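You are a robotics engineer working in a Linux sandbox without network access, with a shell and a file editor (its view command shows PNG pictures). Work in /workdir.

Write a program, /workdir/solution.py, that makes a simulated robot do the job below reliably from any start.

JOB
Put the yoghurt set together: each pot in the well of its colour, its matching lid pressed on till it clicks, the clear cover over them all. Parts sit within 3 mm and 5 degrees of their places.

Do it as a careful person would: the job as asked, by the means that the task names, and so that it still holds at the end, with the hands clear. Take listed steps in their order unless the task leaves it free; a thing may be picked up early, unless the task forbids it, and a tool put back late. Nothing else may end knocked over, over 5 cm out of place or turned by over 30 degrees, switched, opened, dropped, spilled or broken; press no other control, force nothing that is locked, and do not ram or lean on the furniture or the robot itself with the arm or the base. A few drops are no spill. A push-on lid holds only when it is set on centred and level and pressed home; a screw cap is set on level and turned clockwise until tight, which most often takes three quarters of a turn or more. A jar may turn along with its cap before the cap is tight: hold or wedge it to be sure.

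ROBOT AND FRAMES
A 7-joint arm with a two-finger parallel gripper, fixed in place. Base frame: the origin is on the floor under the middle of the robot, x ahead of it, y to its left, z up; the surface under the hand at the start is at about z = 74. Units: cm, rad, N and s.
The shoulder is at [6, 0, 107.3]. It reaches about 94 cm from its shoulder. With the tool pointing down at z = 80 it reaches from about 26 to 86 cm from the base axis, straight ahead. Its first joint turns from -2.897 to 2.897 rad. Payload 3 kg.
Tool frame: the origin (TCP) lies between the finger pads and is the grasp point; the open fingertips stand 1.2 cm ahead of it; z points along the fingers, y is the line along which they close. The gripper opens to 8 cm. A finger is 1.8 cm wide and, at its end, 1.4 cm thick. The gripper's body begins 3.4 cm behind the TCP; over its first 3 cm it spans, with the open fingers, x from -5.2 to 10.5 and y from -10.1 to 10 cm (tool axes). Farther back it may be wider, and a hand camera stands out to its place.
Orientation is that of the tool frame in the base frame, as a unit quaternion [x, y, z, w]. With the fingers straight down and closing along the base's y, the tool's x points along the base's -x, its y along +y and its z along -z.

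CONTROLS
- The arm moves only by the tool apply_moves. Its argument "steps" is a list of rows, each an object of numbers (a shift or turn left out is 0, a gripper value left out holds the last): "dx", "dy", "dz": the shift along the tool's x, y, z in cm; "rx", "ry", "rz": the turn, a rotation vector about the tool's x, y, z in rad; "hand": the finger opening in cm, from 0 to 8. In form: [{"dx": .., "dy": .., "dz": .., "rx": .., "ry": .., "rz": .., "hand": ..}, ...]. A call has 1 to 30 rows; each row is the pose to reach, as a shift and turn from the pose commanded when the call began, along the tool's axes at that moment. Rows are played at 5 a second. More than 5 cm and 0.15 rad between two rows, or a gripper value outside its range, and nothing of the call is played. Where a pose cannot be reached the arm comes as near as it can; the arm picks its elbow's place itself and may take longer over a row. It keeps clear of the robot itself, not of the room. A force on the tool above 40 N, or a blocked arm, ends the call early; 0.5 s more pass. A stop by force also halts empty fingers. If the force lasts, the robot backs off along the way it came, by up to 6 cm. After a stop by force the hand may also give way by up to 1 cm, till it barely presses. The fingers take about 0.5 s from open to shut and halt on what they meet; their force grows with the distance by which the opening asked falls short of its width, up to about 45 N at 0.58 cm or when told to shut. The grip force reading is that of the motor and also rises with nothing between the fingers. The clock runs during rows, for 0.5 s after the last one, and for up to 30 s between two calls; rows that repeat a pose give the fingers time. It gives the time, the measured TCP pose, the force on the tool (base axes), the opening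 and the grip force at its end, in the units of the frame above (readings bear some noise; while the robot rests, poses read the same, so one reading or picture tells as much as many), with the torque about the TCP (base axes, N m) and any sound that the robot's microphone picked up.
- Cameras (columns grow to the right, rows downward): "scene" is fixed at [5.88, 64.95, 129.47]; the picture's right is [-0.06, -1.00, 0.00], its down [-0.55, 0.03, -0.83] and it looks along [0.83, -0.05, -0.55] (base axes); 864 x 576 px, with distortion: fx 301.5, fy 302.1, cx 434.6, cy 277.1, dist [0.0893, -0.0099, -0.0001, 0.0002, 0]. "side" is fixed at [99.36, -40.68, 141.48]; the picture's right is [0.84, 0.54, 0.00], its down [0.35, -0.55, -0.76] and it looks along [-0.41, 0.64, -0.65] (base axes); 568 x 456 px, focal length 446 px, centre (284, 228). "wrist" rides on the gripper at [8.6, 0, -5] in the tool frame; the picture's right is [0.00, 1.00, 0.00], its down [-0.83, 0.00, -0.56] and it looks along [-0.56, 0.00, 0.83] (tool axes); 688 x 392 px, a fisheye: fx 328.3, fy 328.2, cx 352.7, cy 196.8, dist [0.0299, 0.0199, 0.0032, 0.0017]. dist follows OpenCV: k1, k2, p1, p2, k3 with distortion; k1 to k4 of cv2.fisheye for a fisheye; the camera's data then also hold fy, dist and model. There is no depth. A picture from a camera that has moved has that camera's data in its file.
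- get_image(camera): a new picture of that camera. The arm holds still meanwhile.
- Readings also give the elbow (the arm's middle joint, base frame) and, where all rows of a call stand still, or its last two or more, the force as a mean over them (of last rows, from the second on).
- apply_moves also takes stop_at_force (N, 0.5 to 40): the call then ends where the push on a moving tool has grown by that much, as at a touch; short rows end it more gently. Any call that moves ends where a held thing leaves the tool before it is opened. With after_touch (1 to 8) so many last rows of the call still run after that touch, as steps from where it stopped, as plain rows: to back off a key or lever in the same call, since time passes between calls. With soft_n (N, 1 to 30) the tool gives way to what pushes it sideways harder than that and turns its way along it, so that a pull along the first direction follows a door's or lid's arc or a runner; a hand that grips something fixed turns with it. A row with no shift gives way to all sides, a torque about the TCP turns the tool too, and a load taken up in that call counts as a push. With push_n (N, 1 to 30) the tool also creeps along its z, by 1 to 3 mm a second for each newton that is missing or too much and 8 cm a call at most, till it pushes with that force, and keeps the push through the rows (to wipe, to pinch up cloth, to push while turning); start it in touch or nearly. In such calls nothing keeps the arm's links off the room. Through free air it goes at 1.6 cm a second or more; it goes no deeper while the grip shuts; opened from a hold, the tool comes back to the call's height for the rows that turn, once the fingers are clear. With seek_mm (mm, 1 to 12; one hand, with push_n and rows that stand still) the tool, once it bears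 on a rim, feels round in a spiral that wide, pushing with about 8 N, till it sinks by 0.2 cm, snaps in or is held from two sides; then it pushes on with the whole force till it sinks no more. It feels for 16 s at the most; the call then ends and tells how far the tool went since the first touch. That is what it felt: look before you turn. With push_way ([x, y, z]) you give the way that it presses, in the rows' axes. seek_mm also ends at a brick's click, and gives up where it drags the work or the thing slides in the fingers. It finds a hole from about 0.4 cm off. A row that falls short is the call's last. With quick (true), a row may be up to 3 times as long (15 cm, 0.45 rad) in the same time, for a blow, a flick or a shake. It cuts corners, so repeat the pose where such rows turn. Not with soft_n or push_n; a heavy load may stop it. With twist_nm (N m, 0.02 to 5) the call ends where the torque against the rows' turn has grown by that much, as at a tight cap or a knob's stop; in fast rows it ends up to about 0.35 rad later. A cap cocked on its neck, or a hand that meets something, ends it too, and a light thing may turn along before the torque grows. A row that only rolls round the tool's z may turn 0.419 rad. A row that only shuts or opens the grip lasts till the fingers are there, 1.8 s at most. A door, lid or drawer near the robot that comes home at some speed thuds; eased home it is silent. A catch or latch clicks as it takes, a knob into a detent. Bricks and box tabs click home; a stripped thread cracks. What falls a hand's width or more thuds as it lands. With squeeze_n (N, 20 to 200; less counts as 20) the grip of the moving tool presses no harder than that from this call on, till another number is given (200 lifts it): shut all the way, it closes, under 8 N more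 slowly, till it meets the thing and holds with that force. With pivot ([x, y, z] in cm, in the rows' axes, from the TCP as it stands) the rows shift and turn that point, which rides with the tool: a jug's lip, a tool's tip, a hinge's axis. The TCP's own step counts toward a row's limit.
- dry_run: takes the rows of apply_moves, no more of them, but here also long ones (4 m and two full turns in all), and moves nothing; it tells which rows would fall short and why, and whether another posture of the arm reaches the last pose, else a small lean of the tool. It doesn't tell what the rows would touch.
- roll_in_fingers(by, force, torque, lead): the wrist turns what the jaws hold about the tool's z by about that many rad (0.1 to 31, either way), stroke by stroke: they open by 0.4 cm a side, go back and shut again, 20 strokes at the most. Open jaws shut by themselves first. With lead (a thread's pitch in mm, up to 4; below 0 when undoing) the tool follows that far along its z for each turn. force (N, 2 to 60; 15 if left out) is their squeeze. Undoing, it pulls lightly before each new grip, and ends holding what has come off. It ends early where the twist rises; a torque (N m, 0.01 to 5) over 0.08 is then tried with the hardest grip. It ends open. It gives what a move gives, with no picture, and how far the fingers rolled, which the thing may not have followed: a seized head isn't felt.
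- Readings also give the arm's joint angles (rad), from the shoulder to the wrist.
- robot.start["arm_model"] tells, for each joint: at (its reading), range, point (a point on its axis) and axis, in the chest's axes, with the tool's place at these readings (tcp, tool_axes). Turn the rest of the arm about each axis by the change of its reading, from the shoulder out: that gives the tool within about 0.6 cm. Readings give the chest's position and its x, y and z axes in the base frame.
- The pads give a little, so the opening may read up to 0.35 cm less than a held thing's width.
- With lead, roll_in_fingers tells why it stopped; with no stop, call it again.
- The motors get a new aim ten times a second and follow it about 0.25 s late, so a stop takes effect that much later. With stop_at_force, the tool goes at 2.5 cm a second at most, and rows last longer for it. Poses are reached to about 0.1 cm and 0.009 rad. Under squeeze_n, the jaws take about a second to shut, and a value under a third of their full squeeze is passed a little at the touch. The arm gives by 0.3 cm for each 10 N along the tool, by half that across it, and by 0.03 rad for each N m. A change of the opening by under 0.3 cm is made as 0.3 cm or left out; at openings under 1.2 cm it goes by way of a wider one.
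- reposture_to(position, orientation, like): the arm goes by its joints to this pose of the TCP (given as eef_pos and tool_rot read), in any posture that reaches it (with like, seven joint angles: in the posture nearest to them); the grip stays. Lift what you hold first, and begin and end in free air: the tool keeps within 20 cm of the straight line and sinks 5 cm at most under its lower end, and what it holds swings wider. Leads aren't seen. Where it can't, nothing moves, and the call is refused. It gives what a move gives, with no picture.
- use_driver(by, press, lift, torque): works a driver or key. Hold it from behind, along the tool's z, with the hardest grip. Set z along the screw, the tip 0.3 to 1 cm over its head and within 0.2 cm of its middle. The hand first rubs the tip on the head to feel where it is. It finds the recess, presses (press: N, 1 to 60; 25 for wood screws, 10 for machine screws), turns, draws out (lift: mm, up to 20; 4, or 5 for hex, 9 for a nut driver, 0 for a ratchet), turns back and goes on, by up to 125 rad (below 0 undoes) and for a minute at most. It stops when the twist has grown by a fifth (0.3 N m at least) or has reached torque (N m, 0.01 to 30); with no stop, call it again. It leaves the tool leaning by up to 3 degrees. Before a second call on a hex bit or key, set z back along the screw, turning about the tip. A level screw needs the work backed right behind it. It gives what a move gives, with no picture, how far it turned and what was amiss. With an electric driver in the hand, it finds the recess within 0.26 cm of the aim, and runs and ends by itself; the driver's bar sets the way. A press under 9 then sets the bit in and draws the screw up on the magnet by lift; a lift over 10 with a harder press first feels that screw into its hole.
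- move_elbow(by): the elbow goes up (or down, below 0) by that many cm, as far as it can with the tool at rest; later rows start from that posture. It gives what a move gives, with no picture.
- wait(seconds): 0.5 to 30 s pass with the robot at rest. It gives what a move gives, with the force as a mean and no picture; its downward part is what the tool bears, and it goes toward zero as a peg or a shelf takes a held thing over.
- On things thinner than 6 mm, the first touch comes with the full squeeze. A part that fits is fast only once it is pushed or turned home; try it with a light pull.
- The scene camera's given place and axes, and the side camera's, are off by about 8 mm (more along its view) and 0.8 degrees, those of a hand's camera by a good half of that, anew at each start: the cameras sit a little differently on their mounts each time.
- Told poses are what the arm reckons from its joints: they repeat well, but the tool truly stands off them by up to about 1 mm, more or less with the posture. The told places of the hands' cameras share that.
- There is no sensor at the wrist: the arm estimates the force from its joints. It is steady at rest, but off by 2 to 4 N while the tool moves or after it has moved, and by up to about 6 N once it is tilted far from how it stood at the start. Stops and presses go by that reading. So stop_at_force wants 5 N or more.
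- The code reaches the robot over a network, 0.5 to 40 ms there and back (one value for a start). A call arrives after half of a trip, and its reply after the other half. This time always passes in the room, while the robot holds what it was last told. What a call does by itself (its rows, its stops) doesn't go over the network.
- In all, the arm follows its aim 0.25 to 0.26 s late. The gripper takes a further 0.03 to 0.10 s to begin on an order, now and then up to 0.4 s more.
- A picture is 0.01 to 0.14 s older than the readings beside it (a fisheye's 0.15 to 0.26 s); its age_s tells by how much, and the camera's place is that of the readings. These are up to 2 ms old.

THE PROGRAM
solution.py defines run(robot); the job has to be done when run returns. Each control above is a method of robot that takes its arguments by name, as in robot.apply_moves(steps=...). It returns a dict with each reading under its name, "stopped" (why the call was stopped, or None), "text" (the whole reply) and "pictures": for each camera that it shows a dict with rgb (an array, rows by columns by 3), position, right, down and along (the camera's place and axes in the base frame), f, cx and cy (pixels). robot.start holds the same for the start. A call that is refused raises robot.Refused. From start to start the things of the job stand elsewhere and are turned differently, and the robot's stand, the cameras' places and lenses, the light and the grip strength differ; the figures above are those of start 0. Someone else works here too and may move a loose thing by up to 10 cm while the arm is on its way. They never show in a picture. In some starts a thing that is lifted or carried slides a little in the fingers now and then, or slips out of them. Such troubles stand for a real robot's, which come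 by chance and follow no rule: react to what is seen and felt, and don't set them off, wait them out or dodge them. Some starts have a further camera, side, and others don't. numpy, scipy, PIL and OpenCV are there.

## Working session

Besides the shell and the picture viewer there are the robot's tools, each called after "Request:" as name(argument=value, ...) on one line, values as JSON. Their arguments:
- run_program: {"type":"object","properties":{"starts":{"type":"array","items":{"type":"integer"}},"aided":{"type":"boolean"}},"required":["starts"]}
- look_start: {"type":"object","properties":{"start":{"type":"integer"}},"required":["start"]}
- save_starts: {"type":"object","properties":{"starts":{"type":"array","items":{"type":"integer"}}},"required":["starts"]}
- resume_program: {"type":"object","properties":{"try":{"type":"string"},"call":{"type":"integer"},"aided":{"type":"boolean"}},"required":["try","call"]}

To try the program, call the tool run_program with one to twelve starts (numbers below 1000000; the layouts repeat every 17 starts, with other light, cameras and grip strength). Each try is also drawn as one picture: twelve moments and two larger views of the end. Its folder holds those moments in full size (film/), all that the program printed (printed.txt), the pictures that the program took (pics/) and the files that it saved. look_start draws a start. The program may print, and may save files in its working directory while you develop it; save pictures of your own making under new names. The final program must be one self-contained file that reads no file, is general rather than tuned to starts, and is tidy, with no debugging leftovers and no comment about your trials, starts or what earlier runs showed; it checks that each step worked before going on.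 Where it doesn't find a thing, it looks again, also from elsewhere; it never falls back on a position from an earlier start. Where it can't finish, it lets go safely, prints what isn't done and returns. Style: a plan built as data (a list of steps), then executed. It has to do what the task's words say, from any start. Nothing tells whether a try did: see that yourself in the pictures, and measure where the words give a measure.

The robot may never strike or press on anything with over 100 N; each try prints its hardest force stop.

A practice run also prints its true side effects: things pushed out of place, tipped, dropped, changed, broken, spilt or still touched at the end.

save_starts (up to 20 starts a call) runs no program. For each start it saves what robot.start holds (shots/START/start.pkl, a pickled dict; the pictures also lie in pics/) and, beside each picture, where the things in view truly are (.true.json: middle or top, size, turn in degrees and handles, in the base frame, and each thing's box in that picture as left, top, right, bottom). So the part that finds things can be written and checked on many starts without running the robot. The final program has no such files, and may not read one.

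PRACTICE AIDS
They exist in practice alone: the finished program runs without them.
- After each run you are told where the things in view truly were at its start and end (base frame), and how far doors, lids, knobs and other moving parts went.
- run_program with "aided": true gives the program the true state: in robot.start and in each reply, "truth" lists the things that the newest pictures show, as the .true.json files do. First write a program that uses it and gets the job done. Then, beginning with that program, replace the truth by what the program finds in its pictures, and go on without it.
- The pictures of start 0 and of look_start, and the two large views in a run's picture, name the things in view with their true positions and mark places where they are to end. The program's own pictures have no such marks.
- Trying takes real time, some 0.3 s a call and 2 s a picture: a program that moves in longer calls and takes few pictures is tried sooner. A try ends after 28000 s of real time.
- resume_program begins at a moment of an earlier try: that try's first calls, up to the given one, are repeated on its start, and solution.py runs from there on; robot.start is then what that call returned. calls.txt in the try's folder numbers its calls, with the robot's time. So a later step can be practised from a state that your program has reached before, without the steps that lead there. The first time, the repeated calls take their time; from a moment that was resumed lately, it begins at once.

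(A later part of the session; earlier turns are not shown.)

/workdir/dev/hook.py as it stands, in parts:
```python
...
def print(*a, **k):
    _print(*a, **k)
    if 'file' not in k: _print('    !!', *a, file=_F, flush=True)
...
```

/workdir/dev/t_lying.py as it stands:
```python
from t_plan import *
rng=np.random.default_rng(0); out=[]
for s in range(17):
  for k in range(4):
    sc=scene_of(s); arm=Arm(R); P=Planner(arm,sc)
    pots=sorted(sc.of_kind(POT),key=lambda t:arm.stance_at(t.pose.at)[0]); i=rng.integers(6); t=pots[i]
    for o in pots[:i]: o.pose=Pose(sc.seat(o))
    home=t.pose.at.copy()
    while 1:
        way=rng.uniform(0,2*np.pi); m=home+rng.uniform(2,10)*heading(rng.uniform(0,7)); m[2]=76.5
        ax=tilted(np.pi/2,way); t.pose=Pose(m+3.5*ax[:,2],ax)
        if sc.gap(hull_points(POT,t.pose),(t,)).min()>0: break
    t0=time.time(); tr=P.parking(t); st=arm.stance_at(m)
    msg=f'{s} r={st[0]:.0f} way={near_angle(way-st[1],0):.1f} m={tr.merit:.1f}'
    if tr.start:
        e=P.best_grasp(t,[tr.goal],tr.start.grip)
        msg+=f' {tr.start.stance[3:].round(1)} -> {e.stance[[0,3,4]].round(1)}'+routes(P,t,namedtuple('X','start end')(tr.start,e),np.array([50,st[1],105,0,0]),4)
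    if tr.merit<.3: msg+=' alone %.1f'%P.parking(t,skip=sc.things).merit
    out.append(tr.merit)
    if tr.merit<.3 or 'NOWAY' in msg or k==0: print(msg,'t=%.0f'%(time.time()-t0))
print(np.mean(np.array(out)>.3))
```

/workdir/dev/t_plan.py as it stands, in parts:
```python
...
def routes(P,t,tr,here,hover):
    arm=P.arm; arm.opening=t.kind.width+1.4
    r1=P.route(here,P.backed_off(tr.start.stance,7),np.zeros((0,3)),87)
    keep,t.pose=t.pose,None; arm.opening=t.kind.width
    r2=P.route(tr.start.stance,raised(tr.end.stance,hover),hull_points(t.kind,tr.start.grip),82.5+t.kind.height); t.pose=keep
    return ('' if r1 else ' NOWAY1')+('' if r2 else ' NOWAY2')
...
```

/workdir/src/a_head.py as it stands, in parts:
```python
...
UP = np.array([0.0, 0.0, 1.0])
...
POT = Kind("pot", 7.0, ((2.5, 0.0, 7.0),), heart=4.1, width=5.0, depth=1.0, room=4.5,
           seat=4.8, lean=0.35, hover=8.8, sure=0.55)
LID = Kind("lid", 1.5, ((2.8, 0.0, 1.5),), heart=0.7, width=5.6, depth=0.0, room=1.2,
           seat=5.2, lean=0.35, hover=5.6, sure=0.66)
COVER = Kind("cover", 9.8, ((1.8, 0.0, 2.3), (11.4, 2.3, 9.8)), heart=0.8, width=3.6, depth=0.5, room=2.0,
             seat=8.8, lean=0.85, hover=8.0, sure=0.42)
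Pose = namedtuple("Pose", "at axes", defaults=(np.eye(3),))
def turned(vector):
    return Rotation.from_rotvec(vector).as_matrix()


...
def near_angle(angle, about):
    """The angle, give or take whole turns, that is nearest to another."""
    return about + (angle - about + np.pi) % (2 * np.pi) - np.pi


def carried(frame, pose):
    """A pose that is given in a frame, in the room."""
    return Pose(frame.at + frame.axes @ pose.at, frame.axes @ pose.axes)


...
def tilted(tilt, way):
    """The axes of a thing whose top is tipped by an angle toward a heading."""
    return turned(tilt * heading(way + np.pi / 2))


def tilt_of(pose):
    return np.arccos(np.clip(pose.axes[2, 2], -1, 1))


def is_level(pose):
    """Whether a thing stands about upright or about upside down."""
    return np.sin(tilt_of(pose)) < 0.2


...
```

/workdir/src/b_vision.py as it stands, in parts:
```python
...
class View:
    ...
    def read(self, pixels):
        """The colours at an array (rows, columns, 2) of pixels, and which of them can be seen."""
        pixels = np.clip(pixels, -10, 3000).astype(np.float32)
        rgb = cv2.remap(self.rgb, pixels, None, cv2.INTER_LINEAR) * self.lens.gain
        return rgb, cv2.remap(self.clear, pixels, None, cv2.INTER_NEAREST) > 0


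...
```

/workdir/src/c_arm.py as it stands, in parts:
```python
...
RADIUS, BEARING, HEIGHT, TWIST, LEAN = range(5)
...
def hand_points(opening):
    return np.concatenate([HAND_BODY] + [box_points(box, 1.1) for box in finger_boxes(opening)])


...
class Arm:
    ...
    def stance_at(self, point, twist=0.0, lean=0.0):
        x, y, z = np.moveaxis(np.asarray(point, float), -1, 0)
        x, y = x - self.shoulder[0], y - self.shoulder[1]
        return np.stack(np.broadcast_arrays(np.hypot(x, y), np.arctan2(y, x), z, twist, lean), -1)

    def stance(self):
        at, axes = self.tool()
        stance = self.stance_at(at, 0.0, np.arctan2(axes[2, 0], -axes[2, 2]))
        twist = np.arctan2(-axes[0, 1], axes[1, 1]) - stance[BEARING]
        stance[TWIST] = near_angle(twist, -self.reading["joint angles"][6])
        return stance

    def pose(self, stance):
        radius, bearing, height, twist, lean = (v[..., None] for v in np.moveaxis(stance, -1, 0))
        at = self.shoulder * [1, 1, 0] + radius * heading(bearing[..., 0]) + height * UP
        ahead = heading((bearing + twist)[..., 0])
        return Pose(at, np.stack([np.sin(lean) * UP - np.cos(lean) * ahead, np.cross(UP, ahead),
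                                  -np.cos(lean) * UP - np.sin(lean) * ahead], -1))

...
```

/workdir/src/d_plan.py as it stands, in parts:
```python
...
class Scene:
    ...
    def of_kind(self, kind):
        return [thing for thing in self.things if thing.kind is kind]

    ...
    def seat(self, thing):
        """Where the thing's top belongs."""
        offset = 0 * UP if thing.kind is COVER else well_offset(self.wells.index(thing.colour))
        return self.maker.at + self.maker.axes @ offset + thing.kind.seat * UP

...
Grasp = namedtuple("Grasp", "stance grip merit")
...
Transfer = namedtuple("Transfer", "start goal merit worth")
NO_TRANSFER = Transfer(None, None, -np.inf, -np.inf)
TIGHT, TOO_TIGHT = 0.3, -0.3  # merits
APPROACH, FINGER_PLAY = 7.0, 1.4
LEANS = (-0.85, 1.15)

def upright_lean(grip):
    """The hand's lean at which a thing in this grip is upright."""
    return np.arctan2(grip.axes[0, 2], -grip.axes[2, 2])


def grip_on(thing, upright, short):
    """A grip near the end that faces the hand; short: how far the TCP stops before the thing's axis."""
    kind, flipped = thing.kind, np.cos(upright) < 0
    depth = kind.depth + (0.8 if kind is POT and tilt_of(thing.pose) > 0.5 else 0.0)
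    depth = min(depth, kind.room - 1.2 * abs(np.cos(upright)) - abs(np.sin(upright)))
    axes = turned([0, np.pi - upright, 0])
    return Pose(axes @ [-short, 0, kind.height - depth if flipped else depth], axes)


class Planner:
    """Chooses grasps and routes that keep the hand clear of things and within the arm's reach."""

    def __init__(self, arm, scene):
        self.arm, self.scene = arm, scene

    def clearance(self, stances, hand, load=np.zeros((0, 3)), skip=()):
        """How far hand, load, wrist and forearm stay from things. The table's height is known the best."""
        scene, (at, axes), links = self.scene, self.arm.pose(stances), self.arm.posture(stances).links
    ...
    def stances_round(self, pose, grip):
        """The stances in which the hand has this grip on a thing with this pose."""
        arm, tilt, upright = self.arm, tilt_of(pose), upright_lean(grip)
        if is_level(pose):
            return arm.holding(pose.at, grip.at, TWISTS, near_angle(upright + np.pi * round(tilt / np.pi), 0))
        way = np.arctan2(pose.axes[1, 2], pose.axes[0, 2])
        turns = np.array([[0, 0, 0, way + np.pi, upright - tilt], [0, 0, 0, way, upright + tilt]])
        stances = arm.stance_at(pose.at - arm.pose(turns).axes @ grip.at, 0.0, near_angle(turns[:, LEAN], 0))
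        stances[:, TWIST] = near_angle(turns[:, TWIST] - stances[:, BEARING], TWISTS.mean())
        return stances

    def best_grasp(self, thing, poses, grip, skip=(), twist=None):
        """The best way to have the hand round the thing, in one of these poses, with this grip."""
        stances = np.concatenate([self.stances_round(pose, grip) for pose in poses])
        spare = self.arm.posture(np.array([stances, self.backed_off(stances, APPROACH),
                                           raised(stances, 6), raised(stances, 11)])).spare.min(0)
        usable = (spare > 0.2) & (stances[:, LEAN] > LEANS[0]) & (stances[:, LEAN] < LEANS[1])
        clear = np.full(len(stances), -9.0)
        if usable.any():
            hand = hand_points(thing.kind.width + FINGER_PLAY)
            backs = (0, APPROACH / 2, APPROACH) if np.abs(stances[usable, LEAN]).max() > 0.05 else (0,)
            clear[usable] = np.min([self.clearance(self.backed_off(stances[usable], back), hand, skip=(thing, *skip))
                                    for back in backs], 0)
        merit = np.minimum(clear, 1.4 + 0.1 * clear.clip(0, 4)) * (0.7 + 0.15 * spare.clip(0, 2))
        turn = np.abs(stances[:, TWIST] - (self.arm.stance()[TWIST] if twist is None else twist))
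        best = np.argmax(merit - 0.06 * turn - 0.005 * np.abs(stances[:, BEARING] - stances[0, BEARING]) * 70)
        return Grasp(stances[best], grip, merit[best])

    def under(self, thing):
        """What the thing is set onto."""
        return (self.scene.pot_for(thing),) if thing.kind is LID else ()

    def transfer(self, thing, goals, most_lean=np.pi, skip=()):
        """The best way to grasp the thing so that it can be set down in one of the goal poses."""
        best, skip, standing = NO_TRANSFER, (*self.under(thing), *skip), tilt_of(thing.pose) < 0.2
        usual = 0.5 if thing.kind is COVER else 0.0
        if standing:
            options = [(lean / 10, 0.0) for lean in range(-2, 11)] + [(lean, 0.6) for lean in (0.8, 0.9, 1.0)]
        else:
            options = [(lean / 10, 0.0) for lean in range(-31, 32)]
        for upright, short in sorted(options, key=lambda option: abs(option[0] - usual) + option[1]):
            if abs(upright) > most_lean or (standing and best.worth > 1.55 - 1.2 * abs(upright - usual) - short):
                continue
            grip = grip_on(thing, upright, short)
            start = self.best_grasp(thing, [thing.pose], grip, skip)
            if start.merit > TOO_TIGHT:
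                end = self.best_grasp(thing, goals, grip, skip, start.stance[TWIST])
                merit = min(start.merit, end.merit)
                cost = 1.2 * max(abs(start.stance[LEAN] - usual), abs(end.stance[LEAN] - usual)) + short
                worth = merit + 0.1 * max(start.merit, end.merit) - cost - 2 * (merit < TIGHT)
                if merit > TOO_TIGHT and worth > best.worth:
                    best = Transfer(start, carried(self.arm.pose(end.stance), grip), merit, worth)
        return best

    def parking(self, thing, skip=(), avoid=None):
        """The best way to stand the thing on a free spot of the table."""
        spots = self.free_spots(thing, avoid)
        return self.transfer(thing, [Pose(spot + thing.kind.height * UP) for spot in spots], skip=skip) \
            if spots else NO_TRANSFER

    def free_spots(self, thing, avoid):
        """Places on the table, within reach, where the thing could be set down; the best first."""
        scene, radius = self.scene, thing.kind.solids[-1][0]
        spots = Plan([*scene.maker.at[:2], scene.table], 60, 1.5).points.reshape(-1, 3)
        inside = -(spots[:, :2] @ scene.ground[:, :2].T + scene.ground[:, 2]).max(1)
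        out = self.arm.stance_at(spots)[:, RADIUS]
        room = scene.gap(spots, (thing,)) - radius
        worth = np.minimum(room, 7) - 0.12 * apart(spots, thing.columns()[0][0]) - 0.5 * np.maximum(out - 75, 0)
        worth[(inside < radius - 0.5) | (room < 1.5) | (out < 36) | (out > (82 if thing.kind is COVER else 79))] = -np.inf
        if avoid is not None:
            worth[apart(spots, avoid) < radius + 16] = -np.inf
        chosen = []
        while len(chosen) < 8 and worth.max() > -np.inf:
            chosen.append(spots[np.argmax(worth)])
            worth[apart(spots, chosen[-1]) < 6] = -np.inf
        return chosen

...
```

```bash
cd /workdir; python3 - <<'E'
p='src/d_plan.py'; s=open(p).read()
a=s.index('def grip_on('); b=s.index('class Planner')
s=s[:a]+'''def end_to_end(grip):
    return abs(grip.axes[1, 2]) > 0.7


def width_in(thing, grip):
    return thing.kind.height if end_to_end(grip) else thing.kind.width


def grip_on(thing, upright, short=0.0):
    """A grip across the thing, near the end that faces the hand; short: how far the TCP stops before its axis."""
    kind, flipped = thing.kind, np.cos(upright) < 0
    depth = kind.depth + (0.8 if kind is POT and tilt_of(thing.pose) > 0.5 else 0.0)
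    depth = min(depth, kind.room - 1.2 * abs(np.cos(upright)) - abs(np.sin(upright)))
    axes = turned([0, np.pi - upright, 0])
    return Pose(axes @ [-short, 0, kind.height - depth if flipped else depth], axes)


def grips_for(thing):
    """The grips that are worth trying on a thing as it is now, each with the least that it will cost."""
    if tilt_of(thing.pose) < 0.2:
        options = [(lean / 10, 0.0) for lean in range(-2, 11)] + [(lean, 0.6) for lean in (0.8, 0.9, 1.0)]
        return [(grip_on(thing, lean, short), 1.2 * abs(lean - usual_lean(thing)) + short) for lean, short in options]
    grips = [(grip_on(thing, lean / 10), 0.0) for lean in range(-31, 32)]
    if thing.kind is POT and abs(tilt_of(thing.pose) - np.pi / 2) < 0.15:
        grips += [(Pose(np.array([0, side * POT.height / 2, 1.7]), turned([-side * np.pi / 2, 0, 0])), 0.5)
                  for side in (1, -1)]
    return grips


def usual_lean(thing):
    """The cover's knob is held with a lean, which lets the camera look down on the maker."""
    return 0.5 if thing.kind is COVER else 0.0


'''+s[b:]
s=s.replace('''        turns = np.array([[0, 0, 0, way + np.pi, upright - tilt], [0, 0, 0, way, upright + tilt]])
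''','''        if end_to_end(grip):
            turns = [(way - np.sign(grip.axes[1, 2]) * np.pi / 2, lean / 10) for lean in range(-6, 11, 2)]
        else:
            turns = [(way + np.pi, upright - tilt), (way, upright + tilt)]
        turns = np.c_[np.zeros((len(turns), 3)), turns]
''')
s=s.replace("hand = hand_points(thing.kind.width + FINGER_PLAY)\n            backs","hand = hand_points(min(width_in(thing, grip) + FINGER_PLAY, 8))\n            backs")
s=s.replace('''        usable = (spare > 0.2) & (stances[:, LEAN] > LEANS[0]) & (stances[:, LEAN] < LEANS[1])
''','''        usable = (spare > 0.2) & (stances[:, LEAN] > LEANS[0]) & (stances[:, LEAN] < LEANS[1])
''').replace("LEANS = (-0.85, 1.15)","LEANS = (-0.85, 1.7)")
s=s.replace('''        best = np.argmax(merit - 0.06 * turn - 0.005 * np.abs(stances[:, BEARING] - stances[0, BEARING]) * 70)''','''        cost = 0.06 * turn + 0.35 * np.abs(stances[:, BEARING] - stances[0, BEARING]) + 0.8 * np.abs(stances[:, LEAN])
        best = np.argmax(merit - cost)''')
a=s.index('    def transfer('); b=s.index('    def free_spots')
s=s[:a]+'''    def transfer(self, thing, goals, most_lean=np.pi, skip=()):
        """The best way to grasp the thing so that it can be set down in one of the goal poses."""
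        best, skip = NO_TRANSFER, (*self.under(thing), *skip)
        for grip, least_cost in sorted(grips_for(thing), key=lambda option: option[1]):
            if not goals or abs(upright_lean(grip)) > most_lean or best.worth > 1.55 - least_cost:
                continue
            start = self.best_grasp(thing, [thing.pose], grip, skip)
            if start.merit > TOO_TIGHT:
                end = self.best_grasp(thing, goals, grip, skip, start.stance[TWIST])
                goal = carried(self.arm.pose(end.stance), grip)
                merit = min(start.merit, end.merit)
                cost = max(least_cost, *(1.2 * abs(grasp.stance[LEAN] - usual_lean(thing)) for grasp in (start, end)))
                worth = merit + 0.1 * max(start.merit, end.merit) - cost - 2 * (merit < TIGHT)
                if merit > TOO_TIGHT and worth > best.worth and end_to_end(grip) <= (tilt_of(goal) > 1):
                    best = Transfer(start, goal, merit, worth)
        return best

    def parking(self, thing, skip=(), avoid=None):
        """The best way to stand the thing on a free spot of the table, or, if it has fallen, a step toward that."""
        spots = self.free_spots(thing, avoid)
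        best = self.transfer(thing, [Pose(spot + thing.kind.height * UP) for spot in spots], skip=skip)
        if best.merit < 2 * TIGHT and tilt_of(thing.pose) > 0.5 and thing.kind is not COVER:
            step = self.transfer(thing, self.halfway_poses(thing, spots), skip=skip)
            best = max(best, step, key=lambda transfer: transfer.merit)
        return best

    def halfway_poses(self, thing, spots):
        """Poses in which a pot is easy to stand up, or from which a lid tips over onto its right side."""
        tilt, height = (np.pi / 2, 2.5) if thing.kind is POT else (1.0, 6.5) if is_level(thing.pose) else (0.5, 3.0)
        turns = [tilted(tilt, way) for way in np.arange(12) * np.pi / 6]
        poses = [Pose(spot + height * UP + thing.kind.height / 2 * axes[:, 2], axes) for spot in spots for axes in turns]
        if thing.kind is LID:
            return poses
        grips = [grip_on(thing, upright) for upright in (-0.8, 1.1)]
        return [pose for pose in poses if max(self.best_grasp(thing, [pose], grip).merit for grip in grips) > 1.4]

'''+s[b:]
s=s.replace(" and end_to_end(grip) <= (tilt_of(goal) > 1)","")
s=s.replace('''        if is_level(pose):
            return arm.holding''','''        if is_level(pose) and end_to_end(grip):
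            return np.zeros((0, 5))
        if is_level(pose):
            return arm.holding''')
s=s.replace('''        stances = np.concatenate([self.stances_round(pose, grip) for pose in poses])
''','''        stances = np.concatenate([self.stances_round(pose, grip) for pose in poses])
        if not len(stances):
            return Grasp(None, grip, -np.inf)
''')
s=s.replace('''                goal = carried(self.arm.pose(end.stance), grip)
                merit = min(start.merit, end.merit)
''','''                merit = min(start.merit, end.merit)
                if merit <= TOO_TIGHT:
                    continue
''').replace('''                if merit > TOO_TIGHT and worth > best.worth:
                    best = Transfer(start, goal, merit, worth)''','''                if worth > best.worth:
                    best = Transfer(start, carried(self.arm.pose(end.stance), grip), merit, worth)''')
open(p,'w').write(s)
E
cd dev; python3 - <<'E'
s=open('t_lying.py').read()
a=s.index("    t0=time.time(); tr=")
s=s[:a]+'''    t0=time.time(); st=arm.stance_at(m); msg=f'{s} r={st[0]:.0f} way={near_angle(way-st[1],0):.1f}'; ok=False
    if len(sys.argv)>1:
        t.pose=Pose(m-2.5*UP,tilted(np.pi,0))
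        if sys.argv[1]=='lid': t=sc.of_kind(LID)[i]; t.pose=Pose(t.pose.at-1.5*UP,tilted(np.pi,0)); [setattr(o,'pose',Pose(sc.seat(o))) for o in pots]; st=arm.stance_at(t.pose.at); msg=f'{s} r={st[0]:.0f}'
    for n in range(2):
        tr=P.parking(t); msg+=f' | m={tr.merit:.1f}'
        if tr.merit<.3: msg+=' alone %.1f'%P.parking(t,skip=sc.things).merit
        if tr.start is None: break
        e=P.best_grasp(t,[tr.goal],tr.start.grip)
        msg+=f' {"END" if end_to_end(tr.start.grip) else ""}{tr.start.stance[3:].round(1)} -> {e.stance[[0,3,4]].round(1)}'+routes(P,t,namedtuple('X','start end')(tr.start,e),np.array([50,st[1],105,0,0]),4)
        t.pose=tr.goal
        if tilt_of(t.pose)<1.2: ok='NOWAY' not in msg; break
    out.append(ok)
    if not ok or k==0: print(msg,'t=%.0f'%(time.time()-t0))
print(np.mean(out))
'''
open('t_lying.py','w').write(s)
E
python3 t_lying.py
```

```text
0 r=91 way=0.7 | m=-inf alone -inf t=3
0 r=96 way=-0.9 | m=-inf alone -inf t=3
1 r=45 way=1.3 | m=1.6 [1.2 0.8] -> [38.5  1.4 -0.8] t=1
2 r=70 way=-1.8 | m=1.6 [-1.8  0.8] -> [75.9 -0.6 -0.8] t=1
3 r=49 way=-1.7 | m=1.6 [ 1.5 -0.6] -> [36.6 -0.1  1. ] t=2
4 r=88 way=-0.4 | m=1.6 [2.7 0.6] -> [58.5  1.4  0.6] | m=1.6 [-1.7  0.8] -> [58.2  1.2 -0.8] t=4
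5 r=51 way=-2.7 | m=1.6 [ 0.5 -0.2] -> [52.4  1.5  1.4] t=1
6 r=85 way=-1.6 | m=-inf alone -inf t=3
7 r=65 way=1.2 | m=1.2 [1.2 0.8] -> [53.3  1.3 -0.8] t=1
7 r=50 way=-1.8 | m=-inf alone 1.8 t=3
8 r=67 way=2.5 | m=1.8 [-0.7 -0.5] -> [62.8  1.2  1.1] t=2
8 r=85 way=1.5 | m=-inf alone -inf t=3
9 r=33 way=1.6 | m=1.6 [1.6 0.8] -> [58.6  1.9 -0.8] t=1
10 r=76 way=1.6 | m=1.6 END[-0.  0.] -> [63.  -0.1  0. ] | m=1.6 [1.5 0.8] -> [63.   1.8 -0.8] t=4
11 r=75 way=0.4 | m=0.2 alone 1.8 [0.4 0.1] -> [55.8  0.6  0.1] | m=1.8 [0.6 0.9] -> [54.5  1.2 -0.7] t=5
12 r=67 way=2.6 | m=1.6 [-0.6  0.2] -> [42.9 -1.3  0.2] | m=1.8 [1.8 0.9] -> [49.2  2.1 -0.7] t=4
13 r=84 way=-2.5 | m=1.5 [ 0.6 -0.3] -> [75.3  1.7  1.3] t=1
14 r=76 way=0.2 | m=1.8 [ 0.2 -0.3] -> [65.6  1.3 -0.3] | m=1.8 [1.2 0.9] -> [66.1  1.  -0.7] t=3
14 r=42 way=-2.8 | m=1.6 [ 0.3 -0.2] -> [46.4  0.6  1.4] NOWAY2 t=1
15 r=69 way=-1.4 | m=1.8 [-1.4  0.9] -> [73.6 -0.6 -0.7] t=2
15 r=90 way=1.6 | m=-inf alone -inf t=3
16 r=46 way=1.6 | m=1.2 END[0.1 0. ] -> [68.3  0.3  0. ] | m=1.4 [1.8 0.8] -> [71.3  1.6 -0.8] t=4
0.8970588235294118
```

```bash
cd /workdir && wc -l src/* dev/*.py && cat src/a_head.py
```

```text
  136 src/a_head.py
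  367 src/b_vision.py
  136 src/c_arm.py
  261 src/d_plan.py
  383 src/e_job.py
   48 dev/base.py
   42 dev/cal0.py
   11 dev/data.py
   53 dev/exp1.py
   44 dev/hook.py
   25 dev/lib.py
   10 dev/t.py
    9 dev/t2.py
   30 dev/t_geom.py
    7 dev/t_ik.py
   27 dev/t_lying.py
   37 dev/t_plan.py
   23 dev/t_survey.py
   32 dev/vis0.py
 1681 total
"""Puts the yoghurt set together: pots into their wells, lids onto the pots, the cover over all.

Everything is found with the wrist camera, which is first calibrated on the maker's coloured rings.
Units are cm, rad and N. A thing's place is the middle of its top (for the cover: of its knob's top).
"""
import copy
from collections import namedtuple
from dataclasses import dataclass, field

import cv2
import numpy as np
from scipy import ndimage
from scipy.optimize import least_squares, linear_sum_assignment
from scipy.spatial import ConvexHull
from scipy.spatial.transform import Rotation

UP = np.array([0.0, 0.0, 1.0])

# ---------------------------------------------------------------- the set

COLOURS = ("red", "orange", "yellow", "green", "blue", "purple")
HUES = dict(red=3, orange=25, yellow=49, green=118, teal=180, blue=220, purple=275)  # degrees

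TABLE_GUESS = 74.0
MAKER_RADIUS, MAKER_HEIGHT = 11.8, 5.5
WELL_CIRCLE, RING_RADII = 7.2, (2.8, 3.25)
LEAFLET_WIDTH, LEAFLET_DEPTH, LEAFLET_HEIGHT, LEAFLET_LEAN = 42.0, 19.3, 26.5, 0.47


@dataclass(frozen=True, eq=False)
class Kind:
    """The measures of a kind of thing. Depths are taken down from its top."""
    name: str
    height: float
    solids: tuple  # upright cylinders: radius, upper depth, lower depth
    heart: float  # the depth of the middle of its coloured part
    width: float  # between the fingers
    depth: float  # of the TCP
    room: float  # the greatest depth for the fingertips
    seat: float  # how far its top stands over the maker's deck in the end
    lean: float  # the most that the hand may lean as it seats it
    hover: float  # its height over the seat while it is lined up
    sure: float  # the share of its outline that a picture has to show


POT = Kind("pot", 7.0, ((2.5, 0.0, 7.0),), heart=4.1, width=5.0, depth=1.0, room=4.5,
           seat=4.8, lean=0.35, hover=8.8, sure=0.55)
LID = Kind("lid", 1.5, ((2.8, 0.0, 1.5),), heart=0.7, width=5.6, depth=0.0, room=1.2,
           seat=5.2, lean=0.35, hover=5.6, sure=0.66)
COVER = Kind("cover", 9.8, ((1.8, 0.0, 2.3), (11.4, 2.3, 9.8)), heart=0.8, width=3.6, depth=0.5, room=2.0,
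             seat=8.8, lean=0.85, hover=8.0, sure=0.42)

Pose = namedtuple("Pose", "at axes", defaults=(np.eye(3),))


def turned(vector):
    return Rotation.from_rotvec(vector).as_matrix()


def heading(angle):
    angle = np.asarray(angle, float)
    return np.stack([np.cos(angle), np.sin(angle), np.zeros_like(angle)], -1)


def circle(count):
    return heading(np.arange(count) * 2 * np.pi / count)


def apart(a, b):
    """The level distance between points."""
    return np.linalg.norm((np.asarray(a) - b)[..., :2], axis=-1)


def unit(vector):
    return vector / np.maximum(np.linalg.norm(vector, axis=-1, keepdims=True), 1e-9)


def angle_about(axis, start, end):
    return np.arctan2((np.cross(start, end) * axis).sum(-1), (start * end).sum(-1))


def near_angle(angle, about):
    """The angle, give or take whole turns, that is nearest to another."""
    return about + (angle - about + np.pi) % (2 * np.pi) - np.pi


def carried(frame, pose):
    """A pose that is given in a frame, in the room."""
    return Pose(frame.at + frame.axes @ pose.at, frame.axes @ pose.axes)


def seen_from(frame, pose):
    """A pose that is given in the room, in a frame."""
    return Pose((pose.at - frame.at) @ frame.axes, frame.axes.T @ pose.axes)


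def tilted(tilt, way):
    """The axes of a thing whose top is tipped by an angle toward a heading."""
    return turned(tilt * heading(way + np.pi / 2))


def tilt_of(pose):
    return np.arccos(np.clip(pose.axes[2, 2], -1, 1))


def is_level(pose):
    """Whether a thing stands about upright or about upside down."""
    return np.sin(tilt_of(pose)) < 0.2


def well_offset(index):
    return WELL_CIRCLE * heading(index * np.pi / 3)


def hull_points(kind, pose, count=24):
    """Points round the upper and lower edges of a thing's solids."""
    rings = [radius * circle(count) - depth * UP for radius, *depths in kind.solids for depth in depths]
    return pose.at + np.concatenate(rings) @ pose.axes.T


def finger_boxes(opening):
    """The fingers as boxes (x, y and z ranges) in the tool frame."""
    half = opening / 2
    return [box for side in (1, -1) for box in (
        ((-1.0, 1.0), (side * half, side * (half + 1.45)), (-0.9, 1.2)),
        ((-1.1, 1.1), (side * (half + 0.3), side * (half + 2.6)), (-3.4, -0.9)))]


def box_points(box, spacing=np.inf):
    """Points on the faces of a box; its corners alone if no spacing is given."""
    lines = [np.linspace(a, b, 2 + int(abs(b - a) / spacing)) for a, b in box]
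    grid = np.stack(np.meshgrid(*lines, indexing="ij"), -1)
    shell = np.ones(grid.shape[:3], bool)
    shell[1:-1, 1:-1, 1:-1] = False
    return grid[shell]
```

```bash
cd /workdir && cat src/b_vision.py
```

```text
# ---------------------------------------------------------------- pictures

@dataclass
class Lens:
    """What is learnt about the wrist camera: its shift and turn on the mount, and its colour cast."""
    mount: np.ndarray = field(default_factory=lambda: np.zeros(6))
    gain: np.ndarray = field(default_factory=lambda: np.ones(3, np.float32))


class View:
    """A fisheye picture from the wrist, with the tool's pose and a mask of what is hidden."""

    def __init__(self, picture, lens, tool):
        self.lens, self.tool = lens, tool
        self.rgb = cv2.GaussianBlur(np.asarray(picture["rgb"], np.float32), (0, 0), 0.6)
        axes = np.array([picture["right"], picture["down"], picture["along"]]).T
        self.told = Pose(np.array(picture["position"], float), Rotation.from_matrix(axes).as_matrix())
        self.focal = np.array([picture["f"], picture.get("fy", picture["f"])])
        self.middle = np.array([picture["cx"], picture["cy"]])
        self.distortion = np.r_[1.0, picture["dist"][:4]][::-1]
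        self.clear = np.zeros(self.rgb.shape[:2], np.uint8)
        self.clear[2:-2, 2:-2] = 1

    def copy(self):
        view = copy.copy(self)
        view.clear = self.clear.copy()
        return view

    def camera(self, mount=None):
        mount = self.lens.mount if mount is None else mount
        return Pose(self.told.at + self.told.axes @ mount[:3], self.told.axes @ turned(mount[3:]))

    def project(self, points, mount=None):
        camera = self.camera(mount)
        ray = (points - camera.at) @ camera.axes
        across = np.maximum(np.hypot(ray[..., 0], ray[..., 1]), 1e-9)
        angle = np.minimum(np.arctan2(across, ray[..., 2]), 1.45)
        scale = angle * np.polyval(self.distortion, angle * angle) / across
        return ray[..., :2] * scale[..., None] * self.focal + self.middle

    def hide(self, points):
        """Masks the convex body that these points span."""
        outline = cv2.convexHull(np.clip(self.project(points), -3000, 3000).round().astype(np.int32))
        cv2.fillConvexPoly(self.clear, outline, 0)
        cv2.polylines(self.clear, [outline], True, 0, 3)

    def hide_fingers(self, opening):
        for box in finger_boxes(opening):
            self.hide(self.tool.at + box_points(box) @ self.tool.axes.T)

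    def shows(self, points):
        """The share of these points that can be seen."""
        return self.read(self.project(points)[None])[1].mean()

    def read(self, pixels):
        """The colours at an array (rows, columns, 2) of pixels, and which of them can be seen."""
        pixels = np.clip(pixels, -10, 3000).astype(np.float32)
        rgb = cv2.remap(self.rgb, pixels, None, cv2.INTER_LINEAR) * self.lens.gain
        return rgb, cv2.remap(self.clear, pixels, None, cv2.INTER_NEAREST) > 0


def colours_at(views, points):
    """The colours that the views show at these points, as one list."""
    readings = [view.read(view.project(points)[None]) for view in views]
    return np.concatenate([rgb[seen] for rgb, seen in readings])


def chroma(rgb):
    """Hue and saturation as a complex number."""
    red, green, blue = np.moveaxis(rgb, -1, 0)
    peak = np.maximum(np.maximum(red, green), blue) + 12
    return (red - (green + blue) / 2 + 0.866j * (green - blue)) / peak


def shade(rgb, channel):
    """How white, how strongly coloured, or how like a named colour something is; about 0 to 1."""
    if channel == "white":
        return np.log(np.minimum(np.minimum(rgb[..., 0], rgb[..., 1]), rgb[..., 2]) + 25) / 2
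    if channel == "coloured":
        return np.abs(chroma(rgb))
    along = chroma(rgb) * np.complex64(np.exp(-1j * np.radians(HUES[channel])))
    return along.real - np.abs(along.imag)


# ---------------------------------------------------------------- fitting outlines

# A circle on a thing; with a length, the two outlines of the wall that goes down from it.
# side: it shows where the wall at it faces the camera (1), faces away (-1), or all round (0).
# The channel falls (sign 1) or rises (sign -1) across it, outward or down the wall, or does either (sign 0).
# eyes: the heights, over the thing's top, from which it shows.
Edge = namedtuple("Edge", "channel middle radius sign side eyes length", defaults=((-np.inf, np.inf), 0.0))
Trace = namedtuple("Trace", "view points pixels normals tried")
Fit = namedtuple("Fit", "pose share count mount")  # share and count: of outline points that are met


def edges_of(kind, colour):
    above, below = (lambda z: (z, np.inf)), (lambda z: (-np.inf, z))
    if kind is POT:  # the mouth, the rim, the collar's lower edge, the wall and the foot
        return [Edge("white", 0 * UP, 2.14, -1, 0, above(1.5)), Edge("white", -0.1 * UP, 2.44, 0, -1, above(1.5)),
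                Edge("white", -0.1 * UP, 2.46, -1, 1, below(1.5)), Edge("coloured", -1.22 * UP, 2.47, -1, 1),
                Edge("white", -0.3 * UP, 2.49, 0, 0, length=6.4), Edge(colour, -6.73 * UP, 2.49, 1, 1, above(-8)),
                Edge(colour, -6.9 * UP, 2.4, 1, -1, below(-8))]
    if kind is LID:  # the top, the wall and the lower edge
        return [Edge(colour, -0.07 * UP, 2.76, 1, -1, above(0)), Edge(colour, -0.07 * UP, 2.78, -1, 1, below(0)),
                Edge(colour, -0.2 * UP, 2.8, 1, 0, length=1.3), Edge(colour, -1.5 * UP, 2.8, 1, 1, above(-1.5)),
                Edge(colour, -1.5 * UP, 2.8, 1, -1, below(-1.5))]
    return [Edge("teal", -0.12 * UP, 1.78, 1, 0),  # the knob's head, the shoulder and the band at the foot
            Edge("coloured", -2.8 * UP, 10.88, -1, -1),
            Edge("teal", -9.2 * UP, 10.94, -1, -1), Edge("teal", -9.25 * UP, 11.4, 1, -1)]


def ring_edges(channels):
    return [Edge(channel, well_offset(index), radius, sign, 0)
            for index, channel in enumerate(channels) for radius, sign in zip(RING_RADII, (-1, 1))]


def edge_points(edge, eye, scale):
    """Points of an edge that an eye sees, with the ways along and outward; all in the thing's frame."""
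    shown, eye = edge.eyes[0] < eye[2] <= edge.eyes[1], eye - edge.middle
    if edge.length:
        off = np.hypot(*eye[:2])
        depths = np.linspace(0, edge.length, int(edge.length * scale / 4 * max(1 - edge.radius / off, 0)
                                                 * off / np.linalg.norm(eye)))
        sides = np.arctan2(eye[1], eye[0]) + np.arccos(min(edge.radius / off, 1)) * np.array([-1, 1])
        outward = np.repeat(heading(sides), len(depths), 0)
        return edge.middle + edge.radius * outward - np.tile(depths, 2)[:, None] * UP, UP + 0 * outward, outward
    outward = circle(int(np.clip(1.6 * edge.radius * scale, 32, 160)))
    outward = outward[shown & (edge.side * (outward @ eye - edge.radius) >= 0)]
    return edge.middle + edge.radius * outward, np.cross(UP, outward), 0 * outward - UP if edge.side > 0 else outward


def trace(view, edge, pose, reach, mount):
    """Looks for the edge in the picture, within reach of where the pose puts it."""
    eye = (view.camera(mount).at - pose.at) @ pose.axes
    scale = view.focal[0] / np.linalg.norm(eye - edge.middle)  # pixels per cm
    points, along, outward = edge_points(edge, eye, scale)
    if not len(points):
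        return Trace(view, points, np.zeros((0, 2)), np.zeros((0, 2)), 0)
    pixels, ahead, outside = view.project(
        pose.at + np.array([points, points + 0.02 * along, points + 0.02 * outward]) @ pose.axes.T, mount)
    normals = (ahead - pixels)[:, ::-1] * [1, -1]
    normals *= np.sign(((outside - pixels) * normals).sum(1, keepdims=True))
    normals /= np.maximum(np.linalg.norm(normals, axis=1, keepdims=True), 1e-9)
    span = max(2.0, reach * scale)
    offsets = 0.5 * np.arange(-int(2 * span) - 4, int(2 * span) + 5)
    rgb, seen = view.read(pixels[:, None] + normals[:, None] * offsets[:, None])
    seen = seen[:, :-8] & seen[:, 8:]
    level = shade(rgb, edge.channel)
    fall = edge.sign * (level[:, :-8] - level[:, 8:]) if edge.sign else 0.1
    slope = np.linalg.norm(ndimage.gaussian_filter1d(rgb, 1.5, axis=1, order=1), axis=2)
    before, peak, after = slope[:, 3:-5], slope[:, 4:-4], slope[:, 5:-3]
    merit = np.sqrt(peak) * (fall + 0.01) * np.exp(-0.5 * (offsets[4:-4] / span) ** 2)
    merit *= seen & (peak > before) & (peak >= after) & (peak > 1.3)
    best = np.arange(len(merit)), np.argmax(merit, axis=1)
    shift = 0.25 * (after - before) / np.maximum(2 * peak - before - after, 1e-6)
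    pixels = pixels + normals * (offsets[4:-4] + shift)[best][:, None]
    tried = seen[:, seen.shape[1] // 2]
    found = tried & (merit[best] > 0)
    return Trace(view, points[found], pixels[found], normals[found], tried.sum())


def fit(edges, pose, views, free=(0, 1), axes=np.eye(3), reaches=(0.7, 0.3, 0.15)):
    """Moves a pose till its edges lie on those in the pictures.

    free lists what may change: 0 to 2 shift along the axes, 3 to 5 turn about them, 6 to 11 the mount.
    """
    mount, free = views[0].lens.mount, list(free)

    def moved(values):
        change = np.zeros(12)
        change[free] = values
        return (Pose(pose.at + axes @ change[:3], turned(axes @ change[3:6]) @ pose.axes),
                mount + change[6:])

    def misses(values):
        now, now_mount = moved(values)
        return np.concatenate([
            ((t.view.project(now.at + t.points @ now.axes.T, now_mount) - t.pixels) * t.normals).sum(1)
            for t in traces])

    for reach in reaches:
        traces = []
        for view in views:
            _, points, pixels, normals, tried = zip(*(trace(view, e, pose, reach, mount) for e in edges))
            traces.append(Trace(view, *map(np.concatenate, (points, pixels, normals)), sum(tried)))
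        tried = sum(t.tried for t in traces)
        traces = [t for t in traces if len(t.points)]
        if sum(len(t.points) for t in traces) < 10:
            return Fit(pose, 0.0, 0, mount)
        result = least_squares(misses, np.zeros(len(free)), loss="cauchy", f_scale=0.3 + 2 * reach,
                               x_scale="jac", max_nfev=25, xtol=1e-4, ftol=1e-4)
        pose, mount = moved(result.x)
    count = int((np.abs(result.fun) < 1.2).sum())
    return Fit(pose, count / tried, count, mount)


def fit_near(kind, colour, pose, views):
    """Fits a thing that has been shifted or turned a little from a pose, keeping its height and tilt."""
    best = Fit(pose, 0.0, 0, None)
    for offset in (0 * UP, *circle(6)):
        trial = fit(edges_of(kind, colour), Pose(pose.at + offset, pose.axes), views,
                    (0, 1) if is_level(pose) else (0, 1, 5))
        best = max(best, trial, key=lambda result: result.share)
        if best.share > kind.sure + 0.12:
            break
    return best


# ---------------------------------------------------------------- searching

class Plan:
    """Maps, as seen from above, of a square piece of a level plane."""

    def __init__(self, middle, half, cell=0.3):
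        self.cell = cell
        steps = np.arange(-half, half, cell)
        self.points = np.stack(np.meshgrid(middle[0] + steps, middle[1] + steps, middle[2], indexing="ij"),
                               -1)[:, :, 0]

    def photo(self, view):
        """The picture laid onto the plane, and where it shows the plane steeply enough."""
        rgb, seen = view.read(view.project(self.points))
        camera = view.camera().at
        return rgb, seen & (apart(self.points, camera) < 1.7 * (camera[2] - self.points[..., 2]))

    def shifted(self, image, offset):
        """At each cell, the value that lies this far from it."""
        move = np.float32([[1, 0, -offset[1] / self.cell], [0, 1, -offset[0] / self.cell]])
        return cv2.warpAffine(np.float32(image), move, image.shape[1::-1], borderMode=cv2.BORDER_REPLICATE)

    def contrast(self, image, seen, radius, other):
        """How far a circle outshines a second one (in colour: differs from it), in its weaker directions."""
        image = np.where(seen[..., None], np.atleast_3d(image), np.nan)
        gaps = np.array([self.shifted(image, radius * way) - self.shifted(image, other * way) for way in circle(12)])
        gaps = np.linalg.norm(gaps, axis=-1) if gaps.ndim == 4 else gaps
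        return np.sort(np.fmax(gaps, 0), axis=0)[:8].mean(0)

    def peaks(self, maps, count):
        """The best cells, going by the two best maps at each."""
        score = ndimage.gaussian_filter(np.sort(maps, axis=0)[-2:].mean(0), 1.0)
        tops = (score == ndimage.maximum_filter(score, int(4 / self.cell))) & (score > 0.01)
        return [tuple(cell) for cell in np.argwhere(tops)[np.argsort(-score[tops])[:count]]]


def find_maker(views, middle, half):
    """The maker's pose, roughly: the best six coloured rings on a hexagon in any one picture."""
    plan, best, pose = Plan(middle, half), 0.03, None
    for view in views:
        rgb, seen = plan.photo(view)
        image = np.where(seen, shade(rgb, "coloured"), 0)
        rings = sum(np.clip(plan.shifted(image, np.mean(RING_RADII) * way) - plan.shifted(image, 3.8 * way),
                            -0.1, 0.3) for way in circle(16)) / 16
        for angle in np.radians(np.arange(0, 60, 3)):
            wells = [plan.shifted(rings, WELL_CIRCLE * heading(angle + i * np.pi / 3)) for i in range(6)]
            score = (np.mean(wells, 0) + np.min(wells, 0)) / 2
            if score.max() > best:
                best, pose = score.max(), Pose(plan.points[score == score.max()][0], turned(angle * UP))
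    return pose


def ring_colours(views, maker):
    """The colours of the six rings in their order, each colour being used once."""
    likeness = []
    for index in range(6):
        ring = well_offset(index) + np.mean(RING_RADII) * circle(36)
        rgb = colours_at(views, maker.at + ring @ maker.axes.T)
        likeness.append([np.maximum(shade(rgb, colour), 0).sum() for colour in COLOURS])
    return [COLOURS[i] for i in linear_sum_assignment(np.array(likeness), maximize=True)[1]]


def paint_of(kind, pose, views):
    """The chroma of a thing's coloured parts, the strongest samples counting most; 0 if none shows."""
    samples = [np.zeros((0, 3))]
    for view in views:
        eye = (view.camera().at - pose.at) @ pose.axes
        points = [] if kind is POT else [1.2 * circle(6)]
        if np.hypot(*eye[:2]) > 0.3 * eye[2] and kind is not COVER:
            wall = kind.width / 2 * heading(np.arctan2(eye[1], eye[0]) + np.linspace(-0.7, 0.7, 5))
            points += [wall - depth * UP for depth in ((2.2, 3.0, 3.8) if kind is POT else (0.7,))]
        if points:
            samples.append(colours_at([view], pose.at + np.concatenate(points) @ pose.axes.T))
    paints = chroma(np.concatenate(samples))
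    return (paints * np.abs(paints) ** 2).sum() / ((np.abs(paints) ** 2).sum() + 1e-6)


def hue_gap(paint, colour):
    return abs(np.degrees(np.angle(paint * np.exp(-1j * np.radians(HUES[colour])))))


def find_things(kind, views, middle, half, possible):
    """Searches the possible places of a square, at middle's height, for upright things; gives (paint, Fit)."""
    plan, maps = Plan(middle, half), []
    for rgb, seen in map(plan.photo, views):
        if kind is POT:
            maps.append(plan.contrast(shade(rgb, "white"), seen, 2.3, 1.6))
        elif kind is LID:
            maps.append(plan.contrast(np.log(rgb + 25), seen, 2.2, 3.3) * np.minimum(shade(rgb, "coloured"), 0.4))
        else:
            maps.append(plan.contrast(np.maximum(shade(rgb, "teal"), 0), seen, 1.1, 3.2))
    found = []
    for cell in plan.peaks(np.array(maps) * possible(plan.points), 3 if kind is COVER else 16):
        pose = Pose(plan.points[cell])
        paint = paint_of(kind, pose, views)
        colour = min(("teal",) if kind is COVER else COLOURS, key=lambda name: hue_gap(paint, name))
        if abs(paint) > 0.15 and hue_gap(paint, colour) < 36:
            clearest = [views[i] for i in np.argsort([-score[cell] for score in maps])[:2]]
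            found.append((paint, fit_near(kind, colour, pose, clearest)))
    return found


def find_fallen(kind, colour, views, middle, half, possible):
    """Searches the space over a square of the table for a thing that may lie any way up; gives the best Fit."""
    def blur(image, width):
        return cv2.GaussianBlur(image, (0, 0), width / plans[0].cell)

    plans, scores = [Plan(middle + height * UP, half, 0.5) for height in np.arange(0.8, 21, 1.2)], []
    for plan in plans:
        likes = [np.where(seen, shade(rgb, colour).clip(0, 0.7), np.nan) for rgb, seen in map(plan.photo, views)]
        likes = np.nan_to_num([like - np.median(np.nan_to_num(like)) for like in likes]).astype(np.float32)
        scores.append(np.sort([blur(like, 1.3) - 0.6 * blur(like, 4) for like in likes], 0)[-2] * possible(plan.points))
    scores = np.array(scores)
    tops = (scores == ndimage.maximum_filter(scores, (7, 9, 9))) & (scores > 0.04)
    tilts = [(0, 0), (np.pi, 0)] + [(tilt, way) for tilt, count in ((np.pi / 2, 12), (0.7, 6))
                                    for way in np.arange(count) * 2 * np.pi / count]
    best = Fit(None, 0.0, 0, None)
    for level, *cell in np.argwhere(tops)[np.argsort(-scores[tops])[:4]]:
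        blob = plans[level].points[tuple(cell)]
        near = sorted(views, key=lambda view: (-view.shows(blob + 4 * circle(8)), apart(view.camera().at, blob)))[:2]
        for tilt, way in tilts:
            axes = tilted(tilt, way)
            trial = fit(edges_of(kind, colour), Pose(blob + kind.heart * axes[:, 2], axes), near, range(5), axes,
                        (1.2, 0.6, 0.3, 0.15))
            paint = chroma(colours_at(near, (trial.pose.at - kind.heart * trial.pose.axes[:, 2])[None])).sum()
            if trial.count > 40 and trial.share > best.share and hue_gap(paint, colour) < 30:
                best = trial
        note("fallen", colour, blob, scores[level][tuple(cell)], best.share, best.count, best.pose and best.pose.at)
        if best.share > kind.sure + 0.15:
            break
    return best


def map_table(views, middle):
    """A plan round the maker's foot, and how much like the table next to the maker each cell has looked."""
    plan = Plan(middle, 70, 0.4)
    paints = chroma(colours_at(views, middle + np.concatenate([radius * circle(40) for radius in (15, 18)])))
    wood = np.median(paints.real) + 1j * np.median(paints.imag)
    likes = [np.where(seen, chroma(rgb) / wood, 0) for rgb, seen in map(plan.photo, views)]
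    return plan, np.float32(np.clip(np.max([like.real - 2 * np.abs(like.imag) for like in likes], 0) / 0.6, 0, 1))


def find_leaflet(plan, table, bearing):
    """The middle of the leaflet's lower edge, x pointing back from it: the notch that it makes in the table."""
    best, pose = 1.15, None
    steps = plan.cell * np.arange(-int(25 / plan.cell), int(25 / plan.cell) + 1)
    x, y = np.meshgrid(steps, steps, indexing="ij")
    for angle in bearing + np.radians(np.arange(-60, 61, 1.5)):
        back = x * np.cos(angle) + y * np.sin(angle)
        beside = np.abs(y * np.cos(angle) - x * np.sin(angle)) - LEAFLET_WIDTH / 2
        front, flanks = (beside < 0) & (np.abs(back) < 2), (np.abs(beside) < 2) & (back > 0) & (back < 5)
        strips = ((front & (back < 0), 1), (front & (back > 0), -1),
                  (flanks & (beside > 0), 1), (flanks & (beside < 0), -1))
        score = cv2.filter2D(table, -1, np.float32(sum(sign * strip / strip.sum() for strip, sign in strips)))
        if score.max() > best:
            best, pose = score.max(), Pose(plan.points[score == score.max()][0], turned(angle * UP))
    return pose
```

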